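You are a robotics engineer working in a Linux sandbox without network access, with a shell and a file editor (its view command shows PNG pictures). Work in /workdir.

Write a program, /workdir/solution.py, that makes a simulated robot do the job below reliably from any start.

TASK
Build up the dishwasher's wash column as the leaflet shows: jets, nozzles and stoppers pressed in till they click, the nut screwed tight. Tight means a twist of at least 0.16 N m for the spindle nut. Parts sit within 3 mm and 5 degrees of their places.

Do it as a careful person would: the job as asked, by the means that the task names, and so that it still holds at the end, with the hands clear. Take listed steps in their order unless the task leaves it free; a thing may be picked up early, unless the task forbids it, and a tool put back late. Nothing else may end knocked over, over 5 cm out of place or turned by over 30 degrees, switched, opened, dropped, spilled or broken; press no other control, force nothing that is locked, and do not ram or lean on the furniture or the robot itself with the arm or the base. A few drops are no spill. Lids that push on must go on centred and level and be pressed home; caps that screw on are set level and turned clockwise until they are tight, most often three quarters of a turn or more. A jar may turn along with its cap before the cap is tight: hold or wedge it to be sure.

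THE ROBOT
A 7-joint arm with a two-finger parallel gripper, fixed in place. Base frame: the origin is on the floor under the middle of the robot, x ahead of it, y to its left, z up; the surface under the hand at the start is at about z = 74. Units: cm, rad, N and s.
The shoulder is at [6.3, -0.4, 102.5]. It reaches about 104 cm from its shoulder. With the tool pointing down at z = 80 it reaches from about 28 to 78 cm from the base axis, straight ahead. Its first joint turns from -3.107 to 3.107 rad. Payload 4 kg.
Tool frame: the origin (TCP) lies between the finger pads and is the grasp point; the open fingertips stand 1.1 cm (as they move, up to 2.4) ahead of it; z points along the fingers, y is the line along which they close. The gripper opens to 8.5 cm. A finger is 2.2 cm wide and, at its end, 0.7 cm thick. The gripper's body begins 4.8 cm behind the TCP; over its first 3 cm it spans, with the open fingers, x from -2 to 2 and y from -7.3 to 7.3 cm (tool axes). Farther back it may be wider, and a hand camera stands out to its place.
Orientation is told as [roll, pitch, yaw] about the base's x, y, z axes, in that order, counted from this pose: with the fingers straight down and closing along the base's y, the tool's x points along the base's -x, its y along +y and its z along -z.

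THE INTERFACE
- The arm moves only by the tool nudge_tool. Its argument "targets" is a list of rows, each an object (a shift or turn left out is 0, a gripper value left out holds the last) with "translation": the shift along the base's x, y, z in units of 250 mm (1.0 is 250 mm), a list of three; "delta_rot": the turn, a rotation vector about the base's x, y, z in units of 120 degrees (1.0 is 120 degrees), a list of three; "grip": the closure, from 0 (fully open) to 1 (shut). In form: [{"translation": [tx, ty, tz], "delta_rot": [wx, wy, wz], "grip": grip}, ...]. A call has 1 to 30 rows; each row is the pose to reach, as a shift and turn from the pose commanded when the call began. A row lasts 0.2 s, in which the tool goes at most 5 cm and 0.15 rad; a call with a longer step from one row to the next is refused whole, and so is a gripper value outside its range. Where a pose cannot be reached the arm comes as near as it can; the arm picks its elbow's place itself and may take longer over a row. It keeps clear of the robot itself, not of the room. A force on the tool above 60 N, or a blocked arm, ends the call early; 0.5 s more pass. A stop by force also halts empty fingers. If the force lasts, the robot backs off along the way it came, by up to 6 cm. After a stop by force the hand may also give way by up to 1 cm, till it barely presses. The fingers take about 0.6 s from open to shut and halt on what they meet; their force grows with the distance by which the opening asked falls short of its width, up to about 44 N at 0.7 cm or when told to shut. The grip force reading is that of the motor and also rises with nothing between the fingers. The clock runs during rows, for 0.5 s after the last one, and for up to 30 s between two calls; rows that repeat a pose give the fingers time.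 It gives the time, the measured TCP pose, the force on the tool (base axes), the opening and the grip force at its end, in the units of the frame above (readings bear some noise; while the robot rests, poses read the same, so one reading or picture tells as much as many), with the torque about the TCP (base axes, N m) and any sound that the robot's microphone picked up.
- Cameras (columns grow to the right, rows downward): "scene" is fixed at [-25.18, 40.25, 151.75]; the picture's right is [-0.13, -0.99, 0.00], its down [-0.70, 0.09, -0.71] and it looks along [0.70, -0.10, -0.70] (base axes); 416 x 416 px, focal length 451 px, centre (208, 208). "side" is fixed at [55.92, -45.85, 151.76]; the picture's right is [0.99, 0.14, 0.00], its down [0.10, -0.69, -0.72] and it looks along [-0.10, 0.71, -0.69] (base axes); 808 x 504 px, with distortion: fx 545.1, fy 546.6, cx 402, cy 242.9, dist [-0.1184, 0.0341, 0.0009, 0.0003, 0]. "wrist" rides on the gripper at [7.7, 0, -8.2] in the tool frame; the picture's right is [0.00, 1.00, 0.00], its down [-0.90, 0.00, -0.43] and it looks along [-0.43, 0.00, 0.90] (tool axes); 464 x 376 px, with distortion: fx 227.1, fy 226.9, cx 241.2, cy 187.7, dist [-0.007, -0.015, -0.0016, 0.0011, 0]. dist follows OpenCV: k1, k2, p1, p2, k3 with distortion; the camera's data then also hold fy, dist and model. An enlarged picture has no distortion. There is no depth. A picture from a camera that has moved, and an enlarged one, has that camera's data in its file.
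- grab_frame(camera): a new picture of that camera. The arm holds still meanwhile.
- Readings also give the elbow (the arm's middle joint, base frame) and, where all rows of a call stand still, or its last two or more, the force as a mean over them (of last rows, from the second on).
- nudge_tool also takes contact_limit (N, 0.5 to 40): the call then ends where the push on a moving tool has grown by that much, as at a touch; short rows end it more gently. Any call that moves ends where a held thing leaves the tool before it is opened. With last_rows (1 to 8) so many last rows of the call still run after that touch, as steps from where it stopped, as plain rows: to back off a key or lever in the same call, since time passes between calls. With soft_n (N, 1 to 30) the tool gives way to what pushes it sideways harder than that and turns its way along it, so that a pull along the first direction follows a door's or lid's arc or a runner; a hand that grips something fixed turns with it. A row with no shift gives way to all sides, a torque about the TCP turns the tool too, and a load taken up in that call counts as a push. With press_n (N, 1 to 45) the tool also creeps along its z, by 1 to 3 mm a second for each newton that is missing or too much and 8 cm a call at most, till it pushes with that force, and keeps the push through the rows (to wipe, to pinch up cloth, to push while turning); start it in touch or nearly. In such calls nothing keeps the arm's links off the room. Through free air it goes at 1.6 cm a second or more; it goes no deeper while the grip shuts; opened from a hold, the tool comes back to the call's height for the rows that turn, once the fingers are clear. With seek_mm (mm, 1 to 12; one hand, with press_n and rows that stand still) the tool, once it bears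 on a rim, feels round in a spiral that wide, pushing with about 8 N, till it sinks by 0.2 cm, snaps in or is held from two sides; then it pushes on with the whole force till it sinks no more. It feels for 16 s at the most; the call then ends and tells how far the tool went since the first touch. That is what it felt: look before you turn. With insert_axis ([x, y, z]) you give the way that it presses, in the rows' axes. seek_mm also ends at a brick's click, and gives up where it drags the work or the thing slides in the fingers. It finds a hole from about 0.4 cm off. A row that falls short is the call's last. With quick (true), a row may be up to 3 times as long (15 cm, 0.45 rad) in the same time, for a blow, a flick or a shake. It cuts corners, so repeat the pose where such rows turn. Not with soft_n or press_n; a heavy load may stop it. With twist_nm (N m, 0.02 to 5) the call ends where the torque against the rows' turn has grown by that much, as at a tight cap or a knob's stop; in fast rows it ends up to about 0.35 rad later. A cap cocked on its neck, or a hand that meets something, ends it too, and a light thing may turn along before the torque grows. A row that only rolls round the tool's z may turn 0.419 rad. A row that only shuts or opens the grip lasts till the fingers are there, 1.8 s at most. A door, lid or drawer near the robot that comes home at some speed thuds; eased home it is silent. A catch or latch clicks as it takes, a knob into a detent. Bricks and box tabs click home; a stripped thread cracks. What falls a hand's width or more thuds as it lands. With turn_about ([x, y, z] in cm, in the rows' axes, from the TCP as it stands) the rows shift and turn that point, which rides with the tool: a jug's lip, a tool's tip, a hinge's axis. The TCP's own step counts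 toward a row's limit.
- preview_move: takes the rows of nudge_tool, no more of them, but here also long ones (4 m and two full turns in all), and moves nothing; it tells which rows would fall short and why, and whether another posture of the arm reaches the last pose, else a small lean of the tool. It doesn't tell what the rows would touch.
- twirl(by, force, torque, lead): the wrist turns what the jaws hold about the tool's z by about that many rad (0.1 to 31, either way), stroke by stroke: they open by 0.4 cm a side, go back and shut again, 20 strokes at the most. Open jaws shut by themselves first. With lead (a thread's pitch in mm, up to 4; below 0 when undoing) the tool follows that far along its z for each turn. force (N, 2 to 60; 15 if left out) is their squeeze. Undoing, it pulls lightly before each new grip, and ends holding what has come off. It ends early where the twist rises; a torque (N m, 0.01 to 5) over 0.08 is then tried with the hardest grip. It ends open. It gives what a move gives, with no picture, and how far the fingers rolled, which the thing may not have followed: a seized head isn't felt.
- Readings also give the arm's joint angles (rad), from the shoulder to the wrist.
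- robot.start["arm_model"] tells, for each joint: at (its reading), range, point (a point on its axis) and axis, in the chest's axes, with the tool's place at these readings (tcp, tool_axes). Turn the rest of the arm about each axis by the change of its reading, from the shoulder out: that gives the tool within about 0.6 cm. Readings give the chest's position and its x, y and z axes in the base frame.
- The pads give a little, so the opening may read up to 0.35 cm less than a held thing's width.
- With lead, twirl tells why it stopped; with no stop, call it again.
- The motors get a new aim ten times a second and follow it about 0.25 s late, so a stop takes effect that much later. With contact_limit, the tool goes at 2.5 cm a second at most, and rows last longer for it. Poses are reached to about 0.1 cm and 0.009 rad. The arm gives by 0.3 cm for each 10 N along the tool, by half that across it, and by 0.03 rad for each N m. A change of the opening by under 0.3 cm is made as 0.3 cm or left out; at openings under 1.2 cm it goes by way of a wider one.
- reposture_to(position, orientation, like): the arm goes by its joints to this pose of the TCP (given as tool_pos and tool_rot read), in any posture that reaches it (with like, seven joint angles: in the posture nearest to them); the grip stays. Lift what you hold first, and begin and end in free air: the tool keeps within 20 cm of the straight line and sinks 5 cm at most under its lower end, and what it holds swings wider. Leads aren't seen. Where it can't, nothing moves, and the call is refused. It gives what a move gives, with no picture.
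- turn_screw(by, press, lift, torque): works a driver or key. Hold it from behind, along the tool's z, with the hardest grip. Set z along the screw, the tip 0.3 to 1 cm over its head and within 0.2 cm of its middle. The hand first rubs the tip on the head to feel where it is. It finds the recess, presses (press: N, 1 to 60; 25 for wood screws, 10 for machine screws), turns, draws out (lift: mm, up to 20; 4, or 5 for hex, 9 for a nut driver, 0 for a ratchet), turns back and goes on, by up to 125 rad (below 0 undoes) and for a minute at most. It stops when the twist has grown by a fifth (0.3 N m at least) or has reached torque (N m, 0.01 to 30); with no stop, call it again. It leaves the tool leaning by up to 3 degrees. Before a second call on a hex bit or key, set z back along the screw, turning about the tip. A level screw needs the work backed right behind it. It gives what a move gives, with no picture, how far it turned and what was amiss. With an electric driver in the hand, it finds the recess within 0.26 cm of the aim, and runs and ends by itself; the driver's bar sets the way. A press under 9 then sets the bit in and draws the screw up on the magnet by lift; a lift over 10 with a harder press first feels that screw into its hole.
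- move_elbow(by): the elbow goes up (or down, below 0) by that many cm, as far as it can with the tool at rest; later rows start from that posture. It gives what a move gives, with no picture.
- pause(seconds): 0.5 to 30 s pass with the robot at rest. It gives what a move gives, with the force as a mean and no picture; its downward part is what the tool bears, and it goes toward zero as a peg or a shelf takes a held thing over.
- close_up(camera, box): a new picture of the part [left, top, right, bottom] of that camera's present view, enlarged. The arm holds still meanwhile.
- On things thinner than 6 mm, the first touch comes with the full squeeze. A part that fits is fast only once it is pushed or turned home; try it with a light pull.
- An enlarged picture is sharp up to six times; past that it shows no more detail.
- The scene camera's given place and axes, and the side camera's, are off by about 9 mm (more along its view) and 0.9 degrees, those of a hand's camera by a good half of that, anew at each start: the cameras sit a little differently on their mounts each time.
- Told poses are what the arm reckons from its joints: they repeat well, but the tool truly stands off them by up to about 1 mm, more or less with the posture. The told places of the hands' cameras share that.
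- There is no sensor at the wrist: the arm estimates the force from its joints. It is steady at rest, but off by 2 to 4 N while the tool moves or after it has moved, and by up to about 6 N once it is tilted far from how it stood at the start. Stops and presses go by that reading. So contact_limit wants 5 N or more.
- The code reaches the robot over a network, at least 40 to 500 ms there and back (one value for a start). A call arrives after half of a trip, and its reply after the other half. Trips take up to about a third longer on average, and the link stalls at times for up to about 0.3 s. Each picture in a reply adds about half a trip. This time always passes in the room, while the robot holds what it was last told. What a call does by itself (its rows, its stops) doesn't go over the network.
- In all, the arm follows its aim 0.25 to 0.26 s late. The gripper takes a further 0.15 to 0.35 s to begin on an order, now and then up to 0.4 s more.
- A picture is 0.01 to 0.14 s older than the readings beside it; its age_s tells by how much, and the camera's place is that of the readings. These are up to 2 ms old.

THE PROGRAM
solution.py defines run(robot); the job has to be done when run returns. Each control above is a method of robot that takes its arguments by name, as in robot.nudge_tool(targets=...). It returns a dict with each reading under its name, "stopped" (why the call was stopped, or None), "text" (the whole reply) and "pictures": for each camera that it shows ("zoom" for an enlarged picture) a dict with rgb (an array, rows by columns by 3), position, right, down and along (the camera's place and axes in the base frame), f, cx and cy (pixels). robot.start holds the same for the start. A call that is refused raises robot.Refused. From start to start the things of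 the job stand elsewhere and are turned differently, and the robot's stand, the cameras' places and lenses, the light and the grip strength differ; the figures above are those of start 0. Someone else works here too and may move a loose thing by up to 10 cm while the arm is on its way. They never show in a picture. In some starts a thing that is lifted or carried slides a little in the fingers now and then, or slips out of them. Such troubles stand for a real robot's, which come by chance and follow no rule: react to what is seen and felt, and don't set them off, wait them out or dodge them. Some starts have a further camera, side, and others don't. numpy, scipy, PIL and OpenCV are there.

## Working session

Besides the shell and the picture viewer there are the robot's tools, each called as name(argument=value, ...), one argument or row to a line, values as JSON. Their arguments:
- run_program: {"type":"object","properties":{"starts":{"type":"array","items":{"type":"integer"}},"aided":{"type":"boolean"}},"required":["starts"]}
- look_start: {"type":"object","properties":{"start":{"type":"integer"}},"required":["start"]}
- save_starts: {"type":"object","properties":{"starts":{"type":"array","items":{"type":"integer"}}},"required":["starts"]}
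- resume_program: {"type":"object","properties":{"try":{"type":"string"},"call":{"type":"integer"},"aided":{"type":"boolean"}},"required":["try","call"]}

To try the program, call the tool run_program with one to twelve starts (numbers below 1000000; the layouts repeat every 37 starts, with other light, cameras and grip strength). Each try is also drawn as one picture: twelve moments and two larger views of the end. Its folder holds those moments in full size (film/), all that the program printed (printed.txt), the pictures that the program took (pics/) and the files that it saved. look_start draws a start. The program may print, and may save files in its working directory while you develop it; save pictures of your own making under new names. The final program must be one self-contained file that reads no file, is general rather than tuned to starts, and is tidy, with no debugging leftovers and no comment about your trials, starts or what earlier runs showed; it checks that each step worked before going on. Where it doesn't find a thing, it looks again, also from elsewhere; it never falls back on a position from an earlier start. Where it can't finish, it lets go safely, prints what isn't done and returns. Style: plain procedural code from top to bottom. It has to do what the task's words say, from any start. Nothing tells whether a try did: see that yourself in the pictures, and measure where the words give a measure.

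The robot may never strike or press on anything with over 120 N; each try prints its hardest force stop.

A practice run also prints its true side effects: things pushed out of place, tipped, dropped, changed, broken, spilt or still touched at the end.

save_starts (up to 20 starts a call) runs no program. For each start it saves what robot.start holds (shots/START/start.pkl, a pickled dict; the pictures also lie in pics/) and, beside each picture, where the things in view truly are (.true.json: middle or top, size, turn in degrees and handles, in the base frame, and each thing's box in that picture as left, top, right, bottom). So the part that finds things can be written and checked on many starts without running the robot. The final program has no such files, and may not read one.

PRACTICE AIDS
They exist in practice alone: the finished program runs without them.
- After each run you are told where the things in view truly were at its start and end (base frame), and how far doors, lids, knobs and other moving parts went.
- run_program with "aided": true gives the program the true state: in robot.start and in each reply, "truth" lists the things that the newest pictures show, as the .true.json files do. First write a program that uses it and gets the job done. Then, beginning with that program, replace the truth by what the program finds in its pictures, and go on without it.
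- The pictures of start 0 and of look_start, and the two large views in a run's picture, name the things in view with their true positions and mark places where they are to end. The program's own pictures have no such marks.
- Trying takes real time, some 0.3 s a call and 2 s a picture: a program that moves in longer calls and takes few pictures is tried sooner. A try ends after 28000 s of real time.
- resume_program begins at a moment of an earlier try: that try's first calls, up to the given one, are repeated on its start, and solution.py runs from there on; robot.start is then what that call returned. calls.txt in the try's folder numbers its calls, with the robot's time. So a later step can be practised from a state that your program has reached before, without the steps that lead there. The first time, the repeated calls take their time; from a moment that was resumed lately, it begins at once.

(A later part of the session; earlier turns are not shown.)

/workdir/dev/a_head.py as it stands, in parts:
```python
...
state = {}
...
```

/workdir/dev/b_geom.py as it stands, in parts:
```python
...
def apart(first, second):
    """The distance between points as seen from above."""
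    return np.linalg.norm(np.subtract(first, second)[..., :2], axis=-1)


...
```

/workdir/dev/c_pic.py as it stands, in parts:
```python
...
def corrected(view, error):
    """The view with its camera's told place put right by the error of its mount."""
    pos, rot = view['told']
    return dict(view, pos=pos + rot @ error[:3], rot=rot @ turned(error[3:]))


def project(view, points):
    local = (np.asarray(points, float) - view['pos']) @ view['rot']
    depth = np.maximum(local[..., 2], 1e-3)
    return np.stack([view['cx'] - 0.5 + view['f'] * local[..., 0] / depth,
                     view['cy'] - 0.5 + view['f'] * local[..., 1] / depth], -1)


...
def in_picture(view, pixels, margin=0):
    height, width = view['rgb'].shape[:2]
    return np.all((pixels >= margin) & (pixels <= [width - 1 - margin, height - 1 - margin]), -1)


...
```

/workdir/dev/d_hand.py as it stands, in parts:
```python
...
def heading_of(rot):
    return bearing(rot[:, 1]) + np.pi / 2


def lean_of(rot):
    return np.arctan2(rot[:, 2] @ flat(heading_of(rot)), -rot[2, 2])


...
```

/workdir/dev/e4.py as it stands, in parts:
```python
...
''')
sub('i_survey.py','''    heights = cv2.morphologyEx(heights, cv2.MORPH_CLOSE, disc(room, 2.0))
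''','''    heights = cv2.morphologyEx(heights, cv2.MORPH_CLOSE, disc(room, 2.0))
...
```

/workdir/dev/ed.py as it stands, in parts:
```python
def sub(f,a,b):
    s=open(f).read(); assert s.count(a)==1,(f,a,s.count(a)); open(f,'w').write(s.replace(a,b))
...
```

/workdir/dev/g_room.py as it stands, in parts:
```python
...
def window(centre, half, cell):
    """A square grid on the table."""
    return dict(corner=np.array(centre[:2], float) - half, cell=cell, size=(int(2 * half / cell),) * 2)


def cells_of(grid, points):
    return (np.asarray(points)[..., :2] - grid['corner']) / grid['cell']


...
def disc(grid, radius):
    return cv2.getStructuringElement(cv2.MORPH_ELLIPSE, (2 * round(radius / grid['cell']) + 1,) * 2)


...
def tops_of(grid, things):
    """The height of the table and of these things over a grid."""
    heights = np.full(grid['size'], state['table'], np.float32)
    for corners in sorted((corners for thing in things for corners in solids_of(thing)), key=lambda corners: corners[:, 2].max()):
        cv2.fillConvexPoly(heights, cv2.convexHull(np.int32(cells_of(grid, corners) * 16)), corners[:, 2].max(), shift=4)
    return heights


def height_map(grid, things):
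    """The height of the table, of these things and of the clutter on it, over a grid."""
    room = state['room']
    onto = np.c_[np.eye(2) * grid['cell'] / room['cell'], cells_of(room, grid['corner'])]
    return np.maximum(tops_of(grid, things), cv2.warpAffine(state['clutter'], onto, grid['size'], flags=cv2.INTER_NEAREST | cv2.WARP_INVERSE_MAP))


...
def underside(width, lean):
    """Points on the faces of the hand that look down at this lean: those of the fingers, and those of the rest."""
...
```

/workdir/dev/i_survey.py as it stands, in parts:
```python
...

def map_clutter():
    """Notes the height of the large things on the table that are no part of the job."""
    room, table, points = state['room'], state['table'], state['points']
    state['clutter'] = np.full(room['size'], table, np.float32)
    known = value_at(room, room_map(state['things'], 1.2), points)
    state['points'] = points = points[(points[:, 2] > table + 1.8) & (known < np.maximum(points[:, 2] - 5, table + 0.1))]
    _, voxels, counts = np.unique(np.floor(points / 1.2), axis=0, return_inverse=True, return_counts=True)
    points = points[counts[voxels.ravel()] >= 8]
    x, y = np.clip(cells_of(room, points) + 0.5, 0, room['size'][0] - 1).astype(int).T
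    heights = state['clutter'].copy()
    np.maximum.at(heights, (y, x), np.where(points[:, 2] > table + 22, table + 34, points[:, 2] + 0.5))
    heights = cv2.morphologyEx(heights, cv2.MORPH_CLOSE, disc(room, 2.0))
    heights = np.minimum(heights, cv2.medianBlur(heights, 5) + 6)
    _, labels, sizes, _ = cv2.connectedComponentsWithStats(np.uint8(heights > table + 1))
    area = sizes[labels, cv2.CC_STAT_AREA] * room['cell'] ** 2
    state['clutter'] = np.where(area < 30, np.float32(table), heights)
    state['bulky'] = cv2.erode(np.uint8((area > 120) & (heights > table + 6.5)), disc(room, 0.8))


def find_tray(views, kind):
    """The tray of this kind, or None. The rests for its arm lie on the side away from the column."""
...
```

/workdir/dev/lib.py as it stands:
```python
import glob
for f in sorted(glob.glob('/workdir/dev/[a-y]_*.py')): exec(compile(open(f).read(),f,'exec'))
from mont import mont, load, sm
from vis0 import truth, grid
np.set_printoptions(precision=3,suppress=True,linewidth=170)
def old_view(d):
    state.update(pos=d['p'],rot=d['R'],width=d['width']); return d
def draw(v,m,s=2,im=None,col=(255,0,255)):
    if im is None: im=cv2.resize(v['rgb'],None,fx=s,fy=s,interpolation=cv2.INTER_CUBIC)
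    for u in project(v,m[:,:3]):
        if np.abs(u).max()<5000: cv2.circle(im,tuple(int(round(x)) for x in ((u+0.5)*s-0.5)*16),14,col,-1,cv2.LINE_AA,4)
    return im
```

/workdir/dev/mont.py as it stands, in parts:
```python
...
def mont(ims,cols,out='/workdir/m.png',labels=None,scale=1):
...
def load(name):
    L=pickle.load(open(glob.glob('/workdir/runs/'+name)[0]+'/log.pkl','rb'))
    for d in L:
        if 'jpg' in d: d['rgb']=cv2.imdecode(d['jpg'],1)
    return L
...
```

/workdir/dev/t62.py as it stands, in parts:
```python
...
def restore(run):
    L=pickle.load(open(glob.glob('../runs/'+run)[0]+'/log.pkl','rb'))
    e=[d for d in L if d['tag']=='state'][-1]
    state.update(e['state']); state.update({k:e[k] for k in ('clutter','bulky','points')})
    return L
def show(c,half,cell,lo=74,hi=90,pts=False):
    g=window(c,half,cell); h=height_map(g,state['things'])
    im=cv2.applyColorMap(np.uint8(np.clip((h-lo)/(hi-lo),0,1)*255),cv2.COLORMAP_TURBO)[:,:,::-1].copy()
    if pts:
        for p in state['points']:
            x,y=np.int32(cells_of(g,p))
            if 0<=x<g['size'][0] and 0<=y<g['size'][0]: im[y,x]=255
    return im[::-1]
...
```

```bash
cd /workdir/dev; cat d_hand.py e_cal.py h_find.py; cat ed.py
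```

```text
# ---------------------------------------------------------------- the hand

SHOULDER = np.array([6.0, 0.0, 102.5])
UPPER_ARM, FOREARM, WRIST_TO_TOOL = 42.1, 31.4, 31.0
CAMERA = np.array([7.69, 0.0, -8.2])
FULL_WIDTH, PAD_HALF_WIDTH = 8.5, 1.1
FINGER_BOXES = 7


def tip_reach(width):
    """How far the fingertips stand ahead of the tool point at this opening."""
    return np.interp(width, [0, 1.7, 3.0, 4.3, 6.0, 7.3, 8.5], [2.4, 2.39, 2.32, 2.19, 1.88, 1.55, 1.1])


def hand_boxes(width, link_gap=-1.6):
    """The hand as boxes in the tool frame: pads, fingers, links and palm, then wrist, camera and plug."""
    tip, half = tip_reach(width), width / 2
    boxes = []
    for x, inner, outer, back, front in ((1.1, half, half + 0.75, tip - 3.75, tip), (0.8, half + 0.7, half + 1.45, tip - 3.75, tip - 0.9),
                                         (1.95, max(half + link_gap, 0.1), 6.3 + half / 4, -7.8, tip - 3.6)):
        boxes += [([-x, inner, back], [x, outer, front]), ([-x, -outer, back], [x, -inner, front])]
    boxes += [([-2.0, -4.0, -8.0], [2.0, 4.0, -4.8]), ([-4.0, -4.0, -12.0], [4.0, 4.0, -7.8]), ([-4.7, -4.7, -36.0], [4.7, 4.7, -12.0]),
              ([4.0, -1.4, -11.2], [10.1, 1.4, -7.5]), ([4.0, -4.6, -16.0], [7.6, 4.6, -11.2]), ([-6.4, -1.6, -13.0], [-4.0, 1.6, -8.4])]
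    return np.array(boxes)


def attitude(heading, lean=0.0):
    return turned((heading + np.pi) * UP) @ turned([0, lean, 0]) @ np.diag([-1.0, 1.0, -1.0])


def heading_of(rot):
    return bearing(rot[:, 1]) + np.pi / 2


def lean_of(rot):
    return np.arctan2(rot[:, 2] @ flat(heading_of(rot)), -rot[2, 2])


def azimuth(pos):
    return bearing(pos - SHOULDER)


def polar(radius, angle, z):
    return np.r_[SHOULDER[:2], z] + radius * flat(angle)


def posture(pos, rot):
    """The joint angles for a tool pose with the elbow up, or None beyond the arm's reach."""
    wrist = pos - WRIST_TO_TOOL * rot[:, 2] - SHOULDER
    span = np.linalg.norm(wrist)
    if not UPPER_ARM - FOREARM < span < UPPER_ARM + FOREARM:
        return None
    elbow = np.arccos((span ** 2 - UPPER_ARM ** 2 - FOREARM ** 2) / (2 * UPPER_ARM * FOREARM))
    shoulder = np.arccos(wrist[2] / span) - np.arctan2(FOREARM * np.sin(elbow), UPPER_ARM + FOREARM * np.cos(elbow))
    turn = bearing(wrist)
    forearm = np.sin(shoulder + elbow) * flat(turn) + np.cos(shoulder + elbow) * UP
    level, hinge = flat(turn + np.pi / 2), unit(np.cross(forearm, rot[:, 2]) + 1e-9)
    return np.array([turn, shoulder, 0.0, elbow, np.arctan2(np.cross(hinge, level) @ forearm, hinge @ level),
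                     np.arccos(forearm @ rot[:, 2]), np.arctan2(hinge @ rot[:, 0], -hinge @ rot[:, 1])])


def strain(pos, rot):
    """How near a pose takes the arm to its limits: 0 is easy, and from 1 on it is out of reach.

    The wrist must stay bent wherever the arm puts its elbow, or else it may flip over.
    """
    joints = posture(pos, rot)
    if joints is None:
        return 9.0
    elbow, twist, bend, roll = np.abs(joints[3:])
    least = (np.arccos(unit(pos - WRIST_TO_TOOL * rot[:, 2] - SHOULDER) @ rot[:, 2])
             - np.arctan2(UPPER_ARM * np.sin(elbow), FOREARM + UPPER_ARM * np.cos(elbow)))
    return max(0, (0.8 - elbow) / 0.45, (elbow - 2.1) / 0.35, (twist - 1.6) / 0.6, (0.7 - least) / 0.4, (bend - 1.6) / 0.35, (roll - 2.2) / 0.65)


def act(name, **arguments):
    try:
        reply = getattr(state['robot'], name)(**arguments)
    except state['robot'].Refused as refusal:
        raise Setback(f'{name} was refused: {refusal}') from refusal
    take_readings(reply)
    return reply


def take_readings(reply):
    if 'tool_pos' in reply:
        state['pos'], state['width'] = reply['tool_pos'] + state['offset'], reply['width']
        state['rot'] = Rotation.from_euler('xyz', reply['tool_rot']).as_matrix() @ np.diag([-1.0, 1.0, -1.0])
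        state['aim'], state['reply'] = (state['pos'], state['rot']), reply
    state['heard'] += str(reply.get('heard', ''))


def steps_between(start, end, step, twist):
    """Poses on the straight way from one pose to another, at most step cm and twist rad apart."""
    way, turn = end[0] - start[0], turn_between(start[1], end[1])
    count = int(max(np.linalg.norm(way) / step, np.linalg.norm(turn) / twist)) + 1
    return [(start[0] + share * way, turned(share * turn) @ start[1]) for share in np.arange(1, count + 1) / count]


def follow(path, width=None, **options):
    """Takes the tool through the poses of the path. Returns the last reply."""
    while path:
        pos, rot = state['aim']
        path, rows = steps_between(state['aim'], path[0], 4.9, 0.147) + path[1:], []
        for to_pos, to_rot in path[:30]:
            turn = turn_between(rot, to_rot)
            if np.linalg.norm(turn) > 2.8:
                break
            rows.append({'translation': ((to_pos - pos) / 25).tolist(), 'delta_rot': (turn / np.radians(120)).tolist()})
            if width is not None:
                rows[-1]['grip'] = float(np.clip(1 - width / FULL_WIDTH, 0, 1))
        reply = act('nudge_tool', targets=rows, **options)
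        (pos, rot), path = path[len(rows) - 1], path[len(rows):]
        miss, twist = np.linalg.norm(pos - state['pos']), np.linalg.norm(turn_between(rot, state['rot']))
        if reply['stopped'] or miss > 0.6 or twist > 0.2:
            break
        if miss < 0.13 and twist < 0.013:
            state['aim'] = (pos, rot)
    return reply


def move(pos, rot=None, width=None, step=4.0, **options):
    """Goes straight to a pose, in rows of up to step cm."""
    return follow(steps_between(state['aim'], (pos, state['aim'][1] if rot is None else rot), step, 0.125), width, **options)


def shift(offset, step=4.0, **options):
    return move(state['aim'][0] + offset, None, step=step, **options)


def settle(pos, rot):
    """Goes to a pose and trims what the arm misses of it."""
    move(pos, rot)
    for _ in range(3):
        miss = pos - state['pos']
        if np.abs(miss).max() < 0.055 and np.linalg.norm(turn_between(rot, state['rot'])) < 0.011:
            break
        if np.abs(miss).max() < 0.1 and np.linalg.norm(turn_between(rot, state['aim'][1])) < 0.1:
            follow([(state['aim'][0] + np.clip(miss, -0.04, 0.04), rot)] * 3)
        else:
            move(pos, rot)
    return np.linalg.norm(pos - state['pos']) < 0.2


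def set_width(width):
    return follow([state['aim']], width)


def note_offsets(eye):
    """Works out, from all the places at which the hand's camera was told to be, its place on the hand and the offset of the tool's readings."""
    gap = eye - state['reply']['tool_pos'] - state['rot'] @ CAMERA
    rows = state['equations'] = np.vstack([state['equations'], np.c_[np.eye(3, 2), state['rot'], gap]])
    found = np.linalg.lstsq(rows[:, :5], rows[:, 5], rcond=None)[0]
    state['offset'], state['lens']['pos'] = np.r_[found[:2], 0], CAMERA + found[2:]


def picture_of(point, span):
    """An enlarged picture from the hand's camera, about span cm wide at the point."""
    lens = state['lens']
    view = corrected(dict(lens, told=(state['pos'] + state['rot'] @ lens['pos'], state['rot'] @ lens['rot'])), state['camera error'])
    size = np.array(lens['size'], float)
    half = size / 2 * np.clip(span * lens['f'] / ((point - view['pos']) @ view['rot'][:, 2]) / size[0], 1 / 6, 0.95)
    middle = np.clip(project(view, point), half, size - half)
    picture = act('close_up', camera='wrist', box=np.r_[middle - half, middle + half].tolist())['pictures']['zoom']
    pos, rot = told_pose(picture)
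    state['rot'] = rot @ lens['rot'].T
    note_offsets(pos)
    state['pos'] = pos - state['rot'] @ lens['pos']
    return corrected(dict(picture, told=(pos, rot), hand=(state['pos'], state['rot']), width=state['width'],
                          smooth=cv2.GaussianBlur(picture['rgb'].astype(np.float32), (0, 0), 1.0)), state['camera error'])


def note_lens(picture):
    """Notes how the camera is turned on the hand, and what it sees."""
    state['lens'] = dict(pos=CAMERA, rot=state['rot'].T @ told_pose(picture)[1], f=picture['f'], cx=picture['cx'], cy=picture['cy'],
                         size=picture['rgb'].shape[1::-1])


# ---------------------------------------------------------------- calibration

def pad_edges(view, side):
    """The outline of one open pad's flank, which the hand's camera sees."""
    edges = np.vstack([segment((1.1, side * 4.4, 0.82), (1.1, side * 4.85, 0.82), 0.02)]
                      + [segment((1.1, side * y, 0.65), (1.1, side * y, -1.3), 0.1) for y in (4.435, 4.935)])
    return placed(edges, *view['hand'])


def solve_camera(pad_views, column_views, pos, yaw):
    """The hand camera's mounting error and the column's pose, from pictures of the pads and of the column.

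    The column's height is taken as known. Returns the error, x, y and yaw in one vector, and the share of the edges that they fit.
    """
    guess = np.r_[state['camera error'], pos[:2], yaw]

    def outlines(x):
        column = placed(outline('column', None), np.r_[x[6:8], pos[2]], turned(x[8] * UP))
        return ([(view, pad_edges(view, side), 2.0) for view, side in pad_views]
                + [(view, column, 1.0) for view in column_views])

    def misses(x, marks):
        return np.concatenate([((project(corrected(view, x[:6]), edges[:, :3]) - found) * normals).sum(1) * weight * trust
                               for (view, edges, trust), (found, normals, weight) in zip(outlines(x), marks)] + [x[:3], x[3:6] * 60])

    for index, reach in enumerate((5, 4, 4, 3, 2, 2)):
        marks = []
        for view, edges, trust in outlines(guess):
            view = corrected(view, guess[:6])
            marks.append(snap(view, edges, reach, best_shift(view, edges, view['f'] / (8 if trust > 1 else 15))[0] if index < 2 else 0))
        result = least_squares(misses, guess, args=(marks,), loss='soft_l1' if index < 2 else 'cauchy', x_scale='jac')
        guess = result.x
    return guess, np.mean(np.abs(result.fun[result.fun != 0]) < 1.2)


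# ---------------------------------------------------------------- finding things from above

def free_of_fingers(view):
    """A mask of the part of a picture that the hand leaves free."""
    mask = np.zeros(view['rgb'].shape[:2], np.uint8)
    mask[2:-2, 2:-2] = 1
    pos, rot = view['hand']
    for box in hand_boxes(view['width'])[:FINGER_BOXES] + [[-0.3], [0.3]]:
        corners = np.stack(np.meshgrid(*box.T), -1).reshape(-1, 3)
        cv2.fillConvexPoly(mask, cv2.convexHull(np.int32(np.clip(project(view, corners @ rot.T + pos), -9999, 9999))), 0)
    return mask


def laid_flat(view, image, grid, level):
    """An image of the view laid on the grid at this height."""
    lens = np.array([[view['f'], 0, view['cx'] - 0.5], [0, view['f'], view['cy'] - 0.5], [0, 0, 1]])
    plane = np.c_[np.eye(3, 2) * grid['cell'], np.r_[grid['corner'], level] - view['pos']]
    return cv2.warpPerspective(image, lens @ view['rot'].T @ plane, grid['size'], flags=cv2.INTER_LINEAR | cv2.WARP_INVERSE_MAP)


def fused(views, grid, level, picture, finish=lambda image: image):
    """The mean over the views of what picture makes of each, laid on the grid."""
    total, count = 0.0, 0.0
    for view in views:
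        seen = cv2.erode(laid_flat(view, free_of_fingers(view), grid, level), np.ones((5, 5), np.uint8)).astype(np.float32)
        if seen.any():
            total = total + np.atleast_3d(finish(laid_flat(view, picture(view), grid, level))) * seen[..., None]
            count = count + seen
    return np.zeros(grid['size'] + (2,), np.float32) + total / np.atleast_3d(count + 0.2).astype(np.float32)


def edge_directions(image):
    """Where an image has edges, as the cosine and sine of twice their direction."""
    dx, dy = (cv2.Sobel(image, cv2.CV_32F, *order) / 8 for order in ((1, 0), (0, 1)))
    xx, yy, xy = (cv2.transform(product, np.ones((1, 3))) for product in (dx * dx, dy * dy, dx * dy))
    return np.dstack([(xx - yy) / (xx + yy + 25), 2 * xy / (xx + yy + 25)])


def peaks(score, grid, level, least, spacing):
    """The places of a map's highest values, best first, each with its cell."""
    size = 2 * int(spacing / grid['cell']) + 1
    rows, columns = np.nonzero((score >= cv2.dilate(score, np.ones((size, size), np.uint8))) & (score > least))
    return [(np.r_[grid['corner'] + grid['cell'] * np.array([x, y]), level], (y, x))
            for _, y, x in sorted(zip(-score[rows, columns], rows, columns))]


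def spot(views, grid, edges, level, yaws=(0.0,), least=0.25, spacing=1.5):
    """Where a flat outline shows at this height. Returns (score, place, yaw) for each find, best first."""
    def soft(view):
        return cv2.GaussianBlur(view['smooth'], (0, 0), 0.4 * grid['cell'] * view['f'] / (view['pos'][2] - level))

    directions = cv2.split(fused(views, grid, level, soft, edge_directions))
    best, best_yaw = np.full(grid['size'], -1, np.float32), np.zeros(grid['size'])
    half = int(np.hypot(*edges[:, :2].T).max() / grid['cell']) + 2
    for yaw in yaws:
        x, y, _, along_x, along_y, _ = placed(edges, 0, turned(yaw * UP)).T
        kernels = np.zeros((2, 2 * half + 1, 2 * half + 1), np.float32)
        for kernel, values in zip(kernels, (along_y ** 2 - along_x ** 2, -2 * along_x * along_y)):
            np.add.at(kernel, tuple(np.round(np.array([y, x]) / grid['cell']).astype(int) + half), values / len(edges))
        score = sum(cv2.filter2D(part, -1, kernel, borderType=cv2.BORDER_CONSTANT) for part, kernel in zip(directions, kernels))
        best_yaw[score > best] = yaw
        best = np.maximum(best, score)
    return [(best[cell], place, best_yaw[cell]) for place, cell in peaks(best, grid, level, least, spacing)]


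def stereo_points(views):
    """The points in space on which the first view agrees with the others."""
    def local_mean(image):
        return cv2.blur(image, (7, 7))

    first, greys = views[0], [cv2.GaussianBlur(view['rgb'].astype(np.float32).mean(-1), (0, 0), 0.8) for view in views]
    lenses = [np.array([[view['f'], 0, view['cx'] - 0.5], [0, view['f'], view['cy'] - 0.5], [0, 0, 1]]) for view in views]
    mean = local_mean(greys[0])
    spread = local_mean(greys[0] ** 2) - mean ** 2
    nearness = np.linspace(1 / 110, 1 / 14, 80)
    likeness = np.zeros((len(nearness), *mean.shape), np.float32)
    for layer, near in zip(likeness, nearness):
        for view, grey, lens in zip(views[1:], greys[1:], lenses[1:]):
            plane = view['rot'].T @ (first['rot'] + near * np.outer(first['pos'] - view['pos'], UP))
            other = cv2.warpPerspective(grey, lens @ plane @ np.linalg.inv(lenses[0]), mean.shape[::-1], flags=cv2.INTER_LINEAR | cv2.WARP_INVERSE_MAP)
            other_mean = local_mean(other)
            layer += (local_mean(other * greys[0]) - mean * other_mean) / np.sqrt((spread + 1) * (local_mean(other ** 2) - other_mean ** 2 + 1)) / 2
    best = likeness.argmax(0)
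    rows, columns = np.nonzero((likeness.max(0) > 0.85) & (best > 0) & (best < len(nearness) - 1) & (free_of_fingers(first) > 0))
    curves, best = likeness[:, rows, columns], best[rows, columns]
    before, peak, after = (curves[best + k, np.arange(len(best))] for k in (-1, 0, 1))
    sure = peak - np.where(np.abs(np.arange(len(nearness))[:, None] - best) > 3, curves, -1).max(0) > 0.12
    depth = 1 / np.interp(best + 0.5 * (before - after) / (before - 2 * peak + after - 1e-6), np.arange(len(nearness)), nearness)
    rays = sight_lines(first, np.stack([columns, rows], 1))
    return (first['pos'] + rays * (depth / (rays @ first['rot'][:, 2]))[:, None])[sure]
def sub(f,a,b):
    s=open(f).read(); assert s.count(a)==1,(f,a,s.count(a)); open(f,'w').write(s.replace(a,b))
def cut(f,start,end,new):
    s=open(f).read(); i=s.index(start); j=s.index(end,i+1) if end else len(s); open(f,'w').write(s[:i]+new+s[j:])
```

```bash
cd /workdir/runs; grep -n "force\|63" 046_start33/out.txt | grep -v "fit\|bear\|identify" | head -20; awk '$2>=360 && $2<=385' 046_start33/out.txt | cut -c1-260; sed -n 370,380p 046_start33/calls.txt | cut -c1-400
```

```text
2:   80  72    .calibrate 5 p [44.97, -32.41, 79.4] F [-0.4, 1.1, -0.3] w 0.00 29.70 stop stopped in row 24: the force on the tool changed b 
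3:   83  74    .calibrate 5 p [44.98, -32.43, 79.38] F [-0.4, 0.8, 1.9] w 0.00 29.90 stop stopped in row 8: the force on the tool changed by 
87:  363 267     held d [-0.    0.   -0.01] y -0.01 -0 [0.9, 0.9] #99
105:  413 301    .slide_in 6 p [48.03, -10.57, 84.0] F [1.0, 1.1, 2.4] w 2.00 36.60 stop stopped in row 9: the force on the tool changed by 
117:  442 323    .press_with_fingertips 7 p [47.75, -10.11, 84.58] F [0.9, 1.1, 2.0] w 0.00 29.80 stop stopped in row 10: the force on the tool changed b 
129:  472 346    .slide_in 6 p [50.47, -38.28, 84.12] F [-1.2, 0.0, 2.8] w 2.00 36.60 stop stopped in row 10: the force on the tool changed b 
144:  520 376 !! SETBACK in touch_down stopped in row 3: the force on the tool passed its limit at 63 N (the readings are from after the stop); the commanded pose is now the measured one [59.65 20.07 80.27] w 2.99 [0.314, 0.895, -0.251, 1.323, 0.433, 1.009, 0.88] #120
162:  579 421    .slide_in 6 p [53.44, -33.17, 83.19] F [3.2, -1.0, 3.4] w 1.56 36.60 stop stopped in row 7: the force on the tool changed by 
167:  588 429    .slide_in 6 p [53.4, -33.19, 83.15] F [2.4, -1.9, 3.1] w 1.56 36.40 stop stopped in row 8: the force on the tool changed by 
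177:  612 441 !! SETBACK in take the jet has moved [46.81 -1.21 80.28] w 3.63 [0.251, 0.613, 0.4, 1.972, -0.379, 0.634, -1.316] #131
183:  631 453    taken w 2.24 held [-0.13 -0.25  1.64] lean 90 [0.93, 0.94, 0.94] #131
184:  631 453   > park
195:  670 485    .slide_in 6 p [50.6, -29.35, 83.63] F [2.1, -0.9, 2.7] w 1.56 36.60 stop stopped in row 7: the force on the tool changed by 
200:  679 493    .slide_in 6 p [50.58, -29.44, 83.63] F [4.1, -1.1, 2.1] w 1.56 36.50 stop stopped in row 6: the force on the tool changed by 
228:  779 560    .slide_in 6 p [43.99, -23.99, 83.4] F [2.6, -3.2, 1.7] w 1.56 36.90 stop stopped in row 6: the force on the tool changed by 
251:  863 614    .slide_in 6 p [39.66, -21.96, 83.15] F [1.6, -1.3, 1.8] w 1.56 36.40 stop stopped in row 8: the force on the tool changed by 
262:  884 630    taken w 2.35 held [-0.28  0.    2.48] lean 0 [0.27, 0.98, 0.98] #160
263:  884 630   seat [0.  0.  5.4] lean 0 head 4 short 0.00
264:  890 634     held d [ 0.  0. -0.] y -0.00 -0 [0.99, 0.99] #161
265:  894 637    .feel_in 7 p [49.23, -24.47, 89.28] F [2.0, -0.7, -0.3] w 2.35 36.50 stop stopped in row 3: the force on the tool changed by 
  508 368     arm wash arm share 0.84 d [ 0.02  0.03 -0.  ] dyaw -0.46 off 31.04 #118
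  508 368   > search
  508 368   plan jet seat [59.26 18.7  74.78] tilt 90 lean -10 80 head 72 w 1.60 3.00 cost 1.03 0.23 short 0 
  515 371     fit refit_loose jet share 0.88 d [-0.02 -0.03 -0.06] turn [-0. -0.  0.] #119
  520 376 !! SETBACK in touch_down stopped in row 3: the force on the tool passed its limit at 63 N (the readings are from after the stop); the commanded pose is now the measured one [59.65 20.07 80.27] w 2.99 [0.314, 0.895, -0.251, 1.323, 0.433, 1.009, 0.88] 
  520 376   > regain
  521 377   > search
  521 377   plan jet PARK [59.24 18.72 74.78] tilt 90 lean 0 0 head 126 w 2.26 3.66 cost 0.32 0.26 short  
  529 382     fit refit_loose jet share 0.93 d [ 0.   -0.01 -0.02] turn [-0. -0.  0.] #120
  534 385    rise 0.05
370 515.1 s nudge_tool
371 515.2 s close_up
372 516.0 s nudge_tool
373 516.8 s nudge_tool
374 517.6 s nudge_tool
375 518.4 s nudge_tool
376 519.5 s nudge_tool
377 520.6 s nudge_tool
378 524.2 s nudge_tool
379 526.4 s nudge_tool
380 527.8 s move_elbow
```

```bash
cd /workdir/dev; cat pv.py | head -40; ls ../runs/046_start33 ../runs/046_start33/film; python3 pv.py 046_start33 "[119,120]" 2 1.0
```

```text
# pv.py RUN idx cols scale : pictures with the fitted outlines
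import sys; sys.path.insert(0,'/workdir/dev')
from lib import *
L=load(sys.argv[1]); byn={d['n']:d for d in L if 'n' in d}
a=sys.argv[2]
idx=eval(a) if a[0]=='[' or a.startswith('range') else [n for n,d in byn.items() if any(x in str(d['tag']) for x in a.split(','))]
ims=[]
for n in idx:
    v=byn[n]; im=v['rgb'].copy()
    if len(sys.argv)<6:
      for (kind,pos,rot),col in zip(v.get('fits',[]),[(0,255,0),(255,0,255),(0,255,255),(255,255,0)]*9):
        e=seen_edges(v,kind,pos,rot) if 'hand' in v else outline(kind,None)
        if len(e): im=draw(v,placed(e,pos,rot),1,im,col)
    ims.append(im)
mont(ims,int(sys.argv[3]),labels=[f"{n} {byn[n]['tag']}" for n in idx],scale=float(sys.argv[4]))
../runs/046_start33:
calls.txt
film
film.png
log.pkl
out.txt
pics
printed.txt
solution.py

../runs/046_start33/film:
00_0s.png
01_47s.png
02_97s.png
03_170s.png
04_266s.png
05_368s.png
06_571s.png
07_750s.png
08_931s.png
09_1145s.png
10_1369s.png
11_1603s.png
```

View /workdir/m.png

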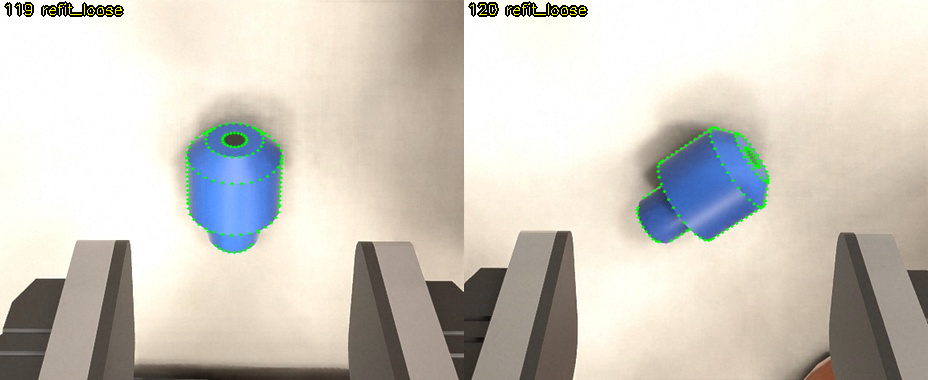

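View /workdir/runs/046_start33/film/06_571s.png

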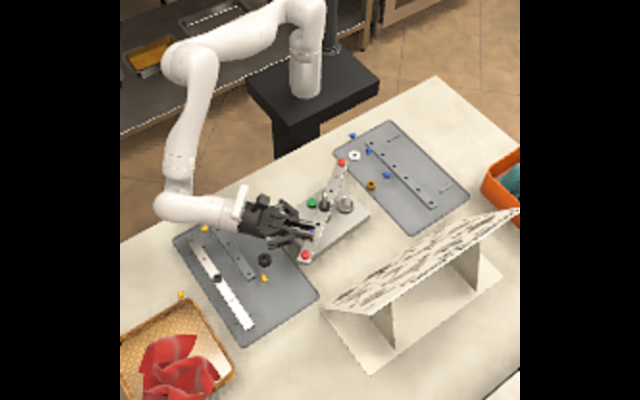

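```bash
cd /workdir/dev; cat t62.py; cat lib.py | head -60
```

```text
from lib import *
import pickle
def restore(run):
    L=pickle.load(open(glob.glob('../runs/'+run)[0]+'/log.pkl','rb'))
    e=[d for d in L if d['tag']=='state'][-1]
    state.update(e['state']); state.update({k:e[k] for k in ('clutter','bulky','points')})
    return L
def show(c,half,cell,lo=74,hi=90,pts=False):
    g=window(c,half,cell); h=height_map(g,state['things'])
    im=cv2.applyColorMap(np.uint8(np.clip((h-lo)/(hi-lo),0,1)*255),cv2.COLORMAP_TURBO)[:,:,::-1].copy()
    if pts:
        for p in state['points']:
            x,y=np.int32(cells_of(g,p))
            if 0<=x<g['size'][0] and 0<=y<g['size'][0]: im[y,x]=255
    return im[::-1]
if __name__=='__main__':
    restore('041_start21'); p=loose('ring')[0]; a=show(p['pos'],6,0.02,74,76)
    tray=[t for t in state['things'] if t['kind']=='wash tray'][0]; print((p['pos']-tray['pos'])@tray['rot'])
    restore('041_start27'); p=loose('cup')[0]; print(p['pos'],apart(p['pos'],SHOULDER)); state['clutter'][:]=74; map_clutter(); b=show(p['pos'],30,0.1,74,95,True)
    for fs in (True,False):
        G=grips(p,fs); print(fs,len(G),[(round(g['cost'],2),round(np.degrees(lean_of(g['rot']))),round(np.degrees(wrap(heading_of(g['rot'])-azimuth(g['pos']))))) for g in G[:10]])
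    for lean in (30,40,45,50,60,70):
        print(lean,[round(effort(p['pos']+3*UP-2.2*attitude(azimuth(p['pos'])+h,np.radians(lean))[:,2],attitude(azimuth(p['pos'])+h,np.radians(lean))),2) for h in np.arange(-4,5)*np.pi/12])
    mont([a,b],2)
import glob
for f in sorted(glob.glob('/workdir/dev/[a-y]_*.py')): exec(compile(open(f).read(),f,'exec'))
from mont import mont, load, sm
from vis0 import truth, grid
np.set_printoptions(precision=3,suppress=True,linewidth=170)
def old_view(d):
    state.update(pos=d['p'],rot=d['R'],width=d['width']); return d
def draw(v,m,s=2,im=None,col=(255,0,255)):
    if im is None: im=cv2.resize(v['rgb'],None,fx=s,fy=s,interpolation=cv2.INTER_CUBIC)
    for u in project(v,m[:,:3]):
        if np.abs(u).max()<5000: cv2.circle(im,tuple(int(round(x)) for x in ((u+0.5)*s-0.5)*16),14,col,-1,cv2.LINE_AA,4)
    return im
```

```bash
cd /workdir/dev; cat > t84.py <<'E'
from t62 import *
L=restore('046_start33')
c=np.array([59.26,18.7,74])
a=show(c,25,0.08,74,95,False); b=show(c,25,0.08,74,95,True)
v=[d for d in L if d.get('n')==119][0]
print(v['p'],np.degrees(heading_of(v['R'])),np.degrees(lean_of(v['R'])))
g=window(c,25,0.08)
pts=np.vstack(underside(3,-0.17))@v['R'].T+v['p']
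for p in pts:
    x,y=np.int32(cells_of(g,p)); a[a.shape[0]-1-y,x]=255
P=state['points']; near=P[apart(P,c)<16]; print(len(near), np.percentile(near[:,2],[10,50,90,99]))
S=[d for d in L if d['tag']=='survey']
for d in S[:18]:
    vv=corrected(sm(d),state['camera error']); u=project(vv,c)
    if in_picture(vv,u): print(d['n'],u)
mont([a,b],2)
E
python3 t84.py
```

```text
[59.222 19.949 80.474] 92.22234307127218 -9.53708153112869
2555 [81.771 84.63  86.902 87.656]Traceback (most recent call last):
  File "/workdir/dev/t84.py", line 14, in <module>
    vv=corrected(sm(d),state['camera error']); u=project(vv,c)
                 ~~^^^
  File "/workdir/dev/mont.py", line 19, in sm
    v['smooth']=cv2.GaussianBlur(v['rgb'].astype(np.float32),(0,0),1.0); return v
                                 ~^^^^^^^
KeyError: 'rgb'
```

View /workdir/m.png

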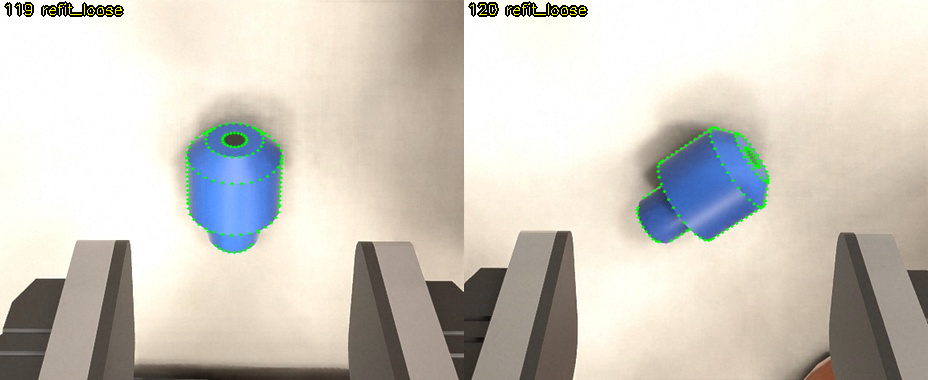

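```bash
cd /workdir/dev; sed -i "s/^S=\[d for d in L if d\['tag'\]=='survey'\]/S=[d for d in load('046_start33') if d['tag']=='survey']/" t84.py; python3 t84.py
```

```text
[59.222 19.949 80.474] 92.22234307127218 -9.53708153112869
2555 [81.771 84.63  86.902 87.656]
14 [ 83.349 303.598]
16 [ 84.99 151.75]
```

View /workdir/m.png

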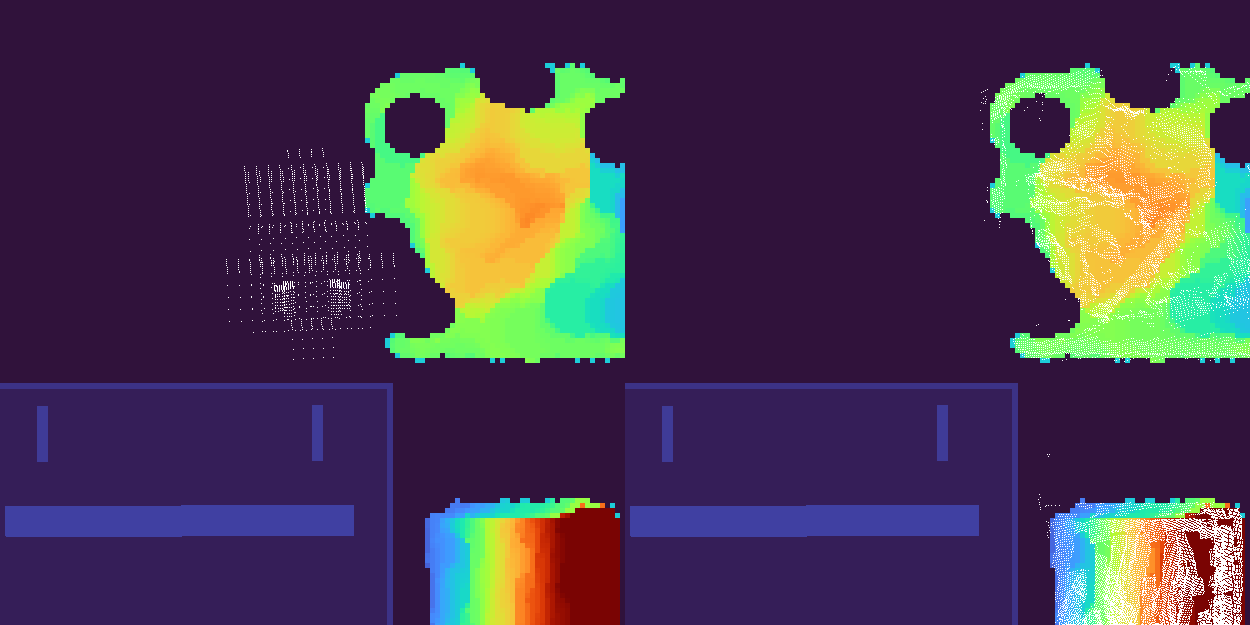

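```bash
cd /workdir/dev; cat > e1.py <<'E'
from ed import *
sub('i_survey.py','''    _, labels, sizes, _ = cv2.connectedComponentsWithStats(np.uint8(heights > table + 1))
    area = sizes[labels, cv2.CC_STAT_AREA] * room['cell'] ** 2
    state['clutter'] = np.where(area < 30, np.float32(table), heights)
    state['bulky'] = cv2.erode(np.uint8((area > 120) & (heights > table + 6.5)), disc(room, 0.8))
''','''    _, labels, sizes, _ = cv2.connectedComponentsWithStats(np.uint8(heights > table + 1))
    area = sizes[labels, cv2.CC_STAT_AREA] * room['cell'] ** 2
    state['clutter'] = np.where(area < 30, np.float32(table), heights)
    state['bulky'] = cv2.erode(np.uint8((area > 120) & (heights > table + 6.5)), disc(room, 0.8))
    for label in np.unique(labels[(area > 120) & (labels > 0)]):
        fill_gaps(labels == label)
''')
sub('i_survey.py','''def map_clutter():
''','''def fill_gaps(footprint):
    """Closes the bays in a large thing's footprint on the map, since its plain faces leave no mark there."""
    room, clutter = state['room'], state['clutter']
    hull = cv2.fillConvexPoly(np.zeros(room['size'], np.uint8), cv2.convexHull(cv2.findNonZero(np.uint8(footprint))), 1)
    count, bays = cv2.connectedComponents(cv2.morphologyEx(hull & ~footprint, cv2.MORPH_OPEN, disc(room, 1.2)))
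    taken = cv2.dilate(tops_of(room, state['things']), disc(room, 1.2)) > state['table']
    for bay in (bays == label for label in range(1, count)):
        if not taken[bay].any():
            shore = footprint & (cv2.dilate(np.uint8(bay), disc(room, 1.2)) > 0)
            clutter[bay] = np.maximum(clutter[bay], np.median(clutter[shore]))


def map_clutter():
''')
E
python3 e1.py
cat > t85.py <<'E'
from t62 import *
import sys
ims=[];labs=[]
runs=sys.argv[1:]
for run in runs:
    L=pickle.load(open(glob.glob('../runs/'+run)[0]+'/log.pkl','rb'))
    S=[d for d in L if d['tag']=='state']
    state.update(S[0]['state']); state.update({k:S[-1][k] for k in ('clutter','bulky','points')})
    old=state['clutter'].copy()
    map_clutter()
    c=state['column']['pos']
    g=window(c,62,0.4); h=height_map(g,state['things']); new=state['clutter']; state['clutter']=old; h0=height_map(g,state['things'])
    im=cv2.applyColorMap(np.uint8(np.clip((h-74)/25,0,1)*255),cv2.COLORMAP_TURBO)[:,:,::-1].copy()
    ch=h>h0+1
    im[ch]=im[ch]//2+127
    ims.append(im[::-1]); labs.append(run)
mont(ims,5,labels=labs)
E
python3 t85.py $(ls ../runs | grep -E "^04[16]_" | head -20)
```

```text
(no output)
```

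View /workdir/m.png

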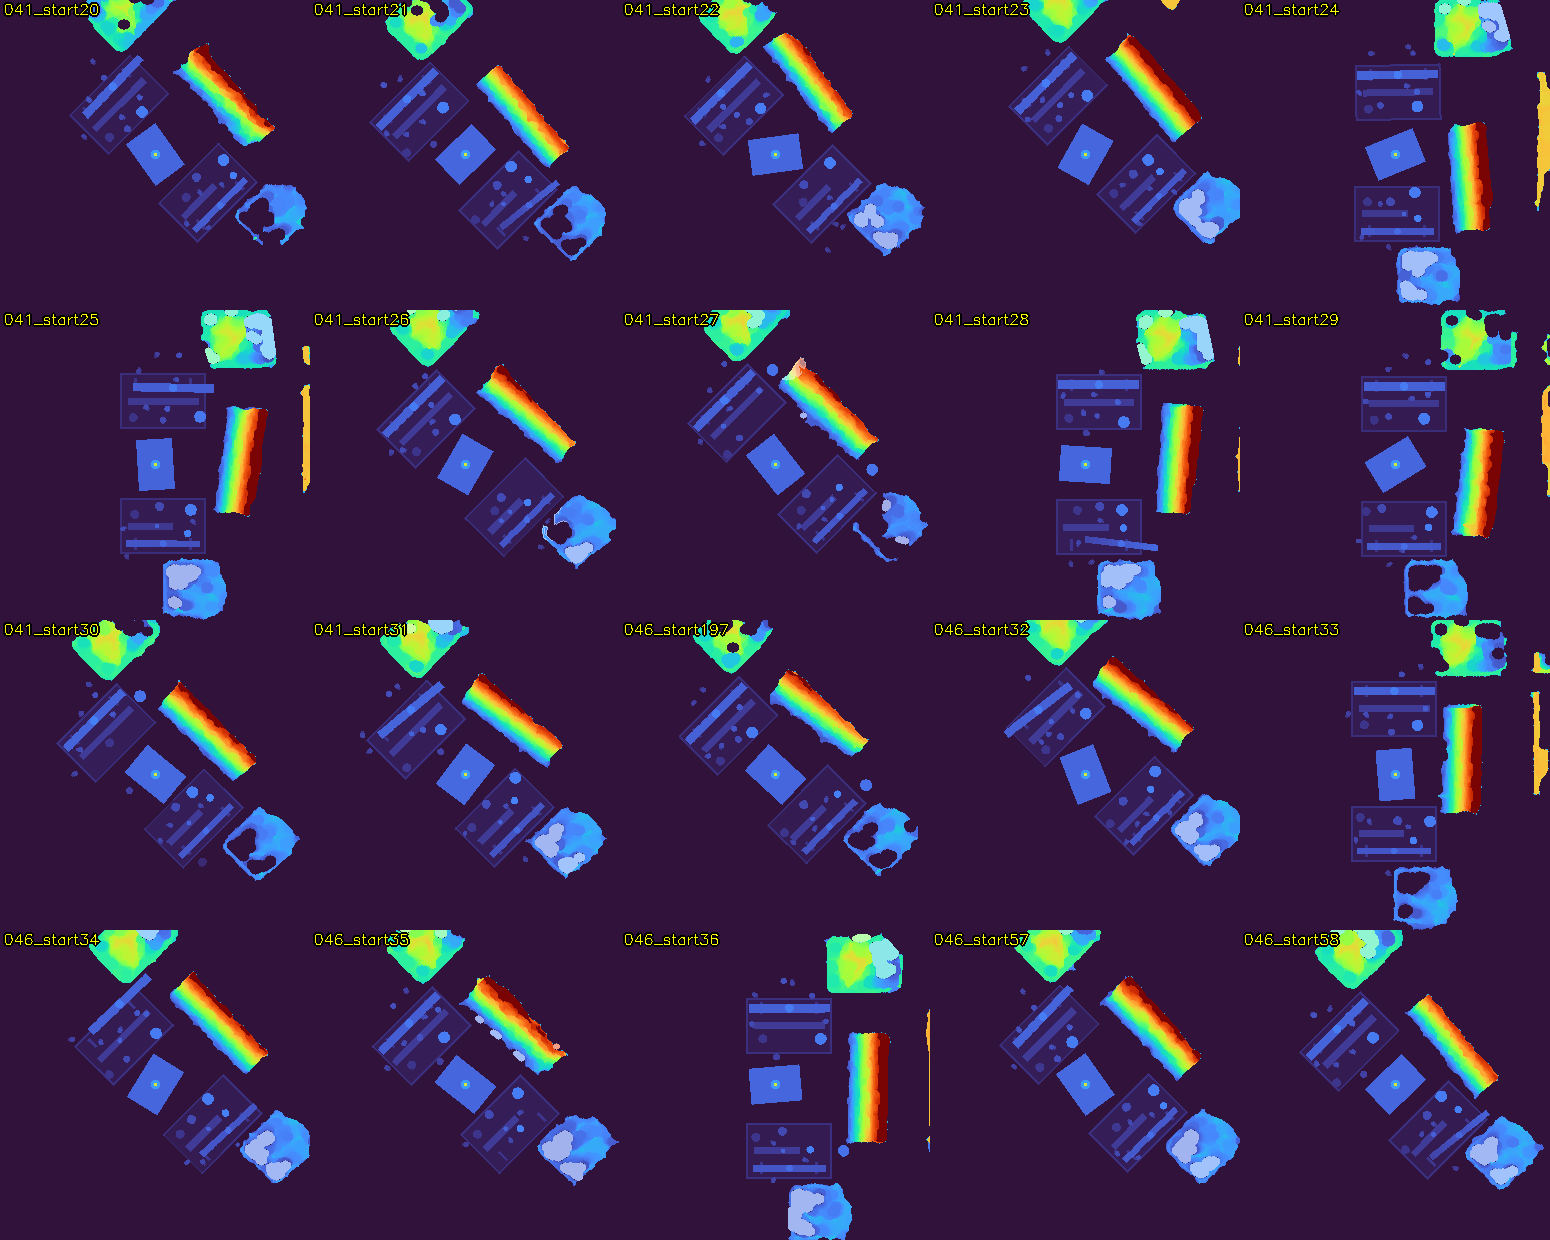

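```bash
cd /workdir/dev; python3 - <<'E'
from ed import *
sub('i_survey.py',"disc(room, 1.2)) > state['table']\n","disc(room, 1.2)) > state['table'] + 0.1\n")
E
python3 t85.py $(ls ../runs | grep -E "^04[16]_" | head -20)
```

```text
(no output)
```

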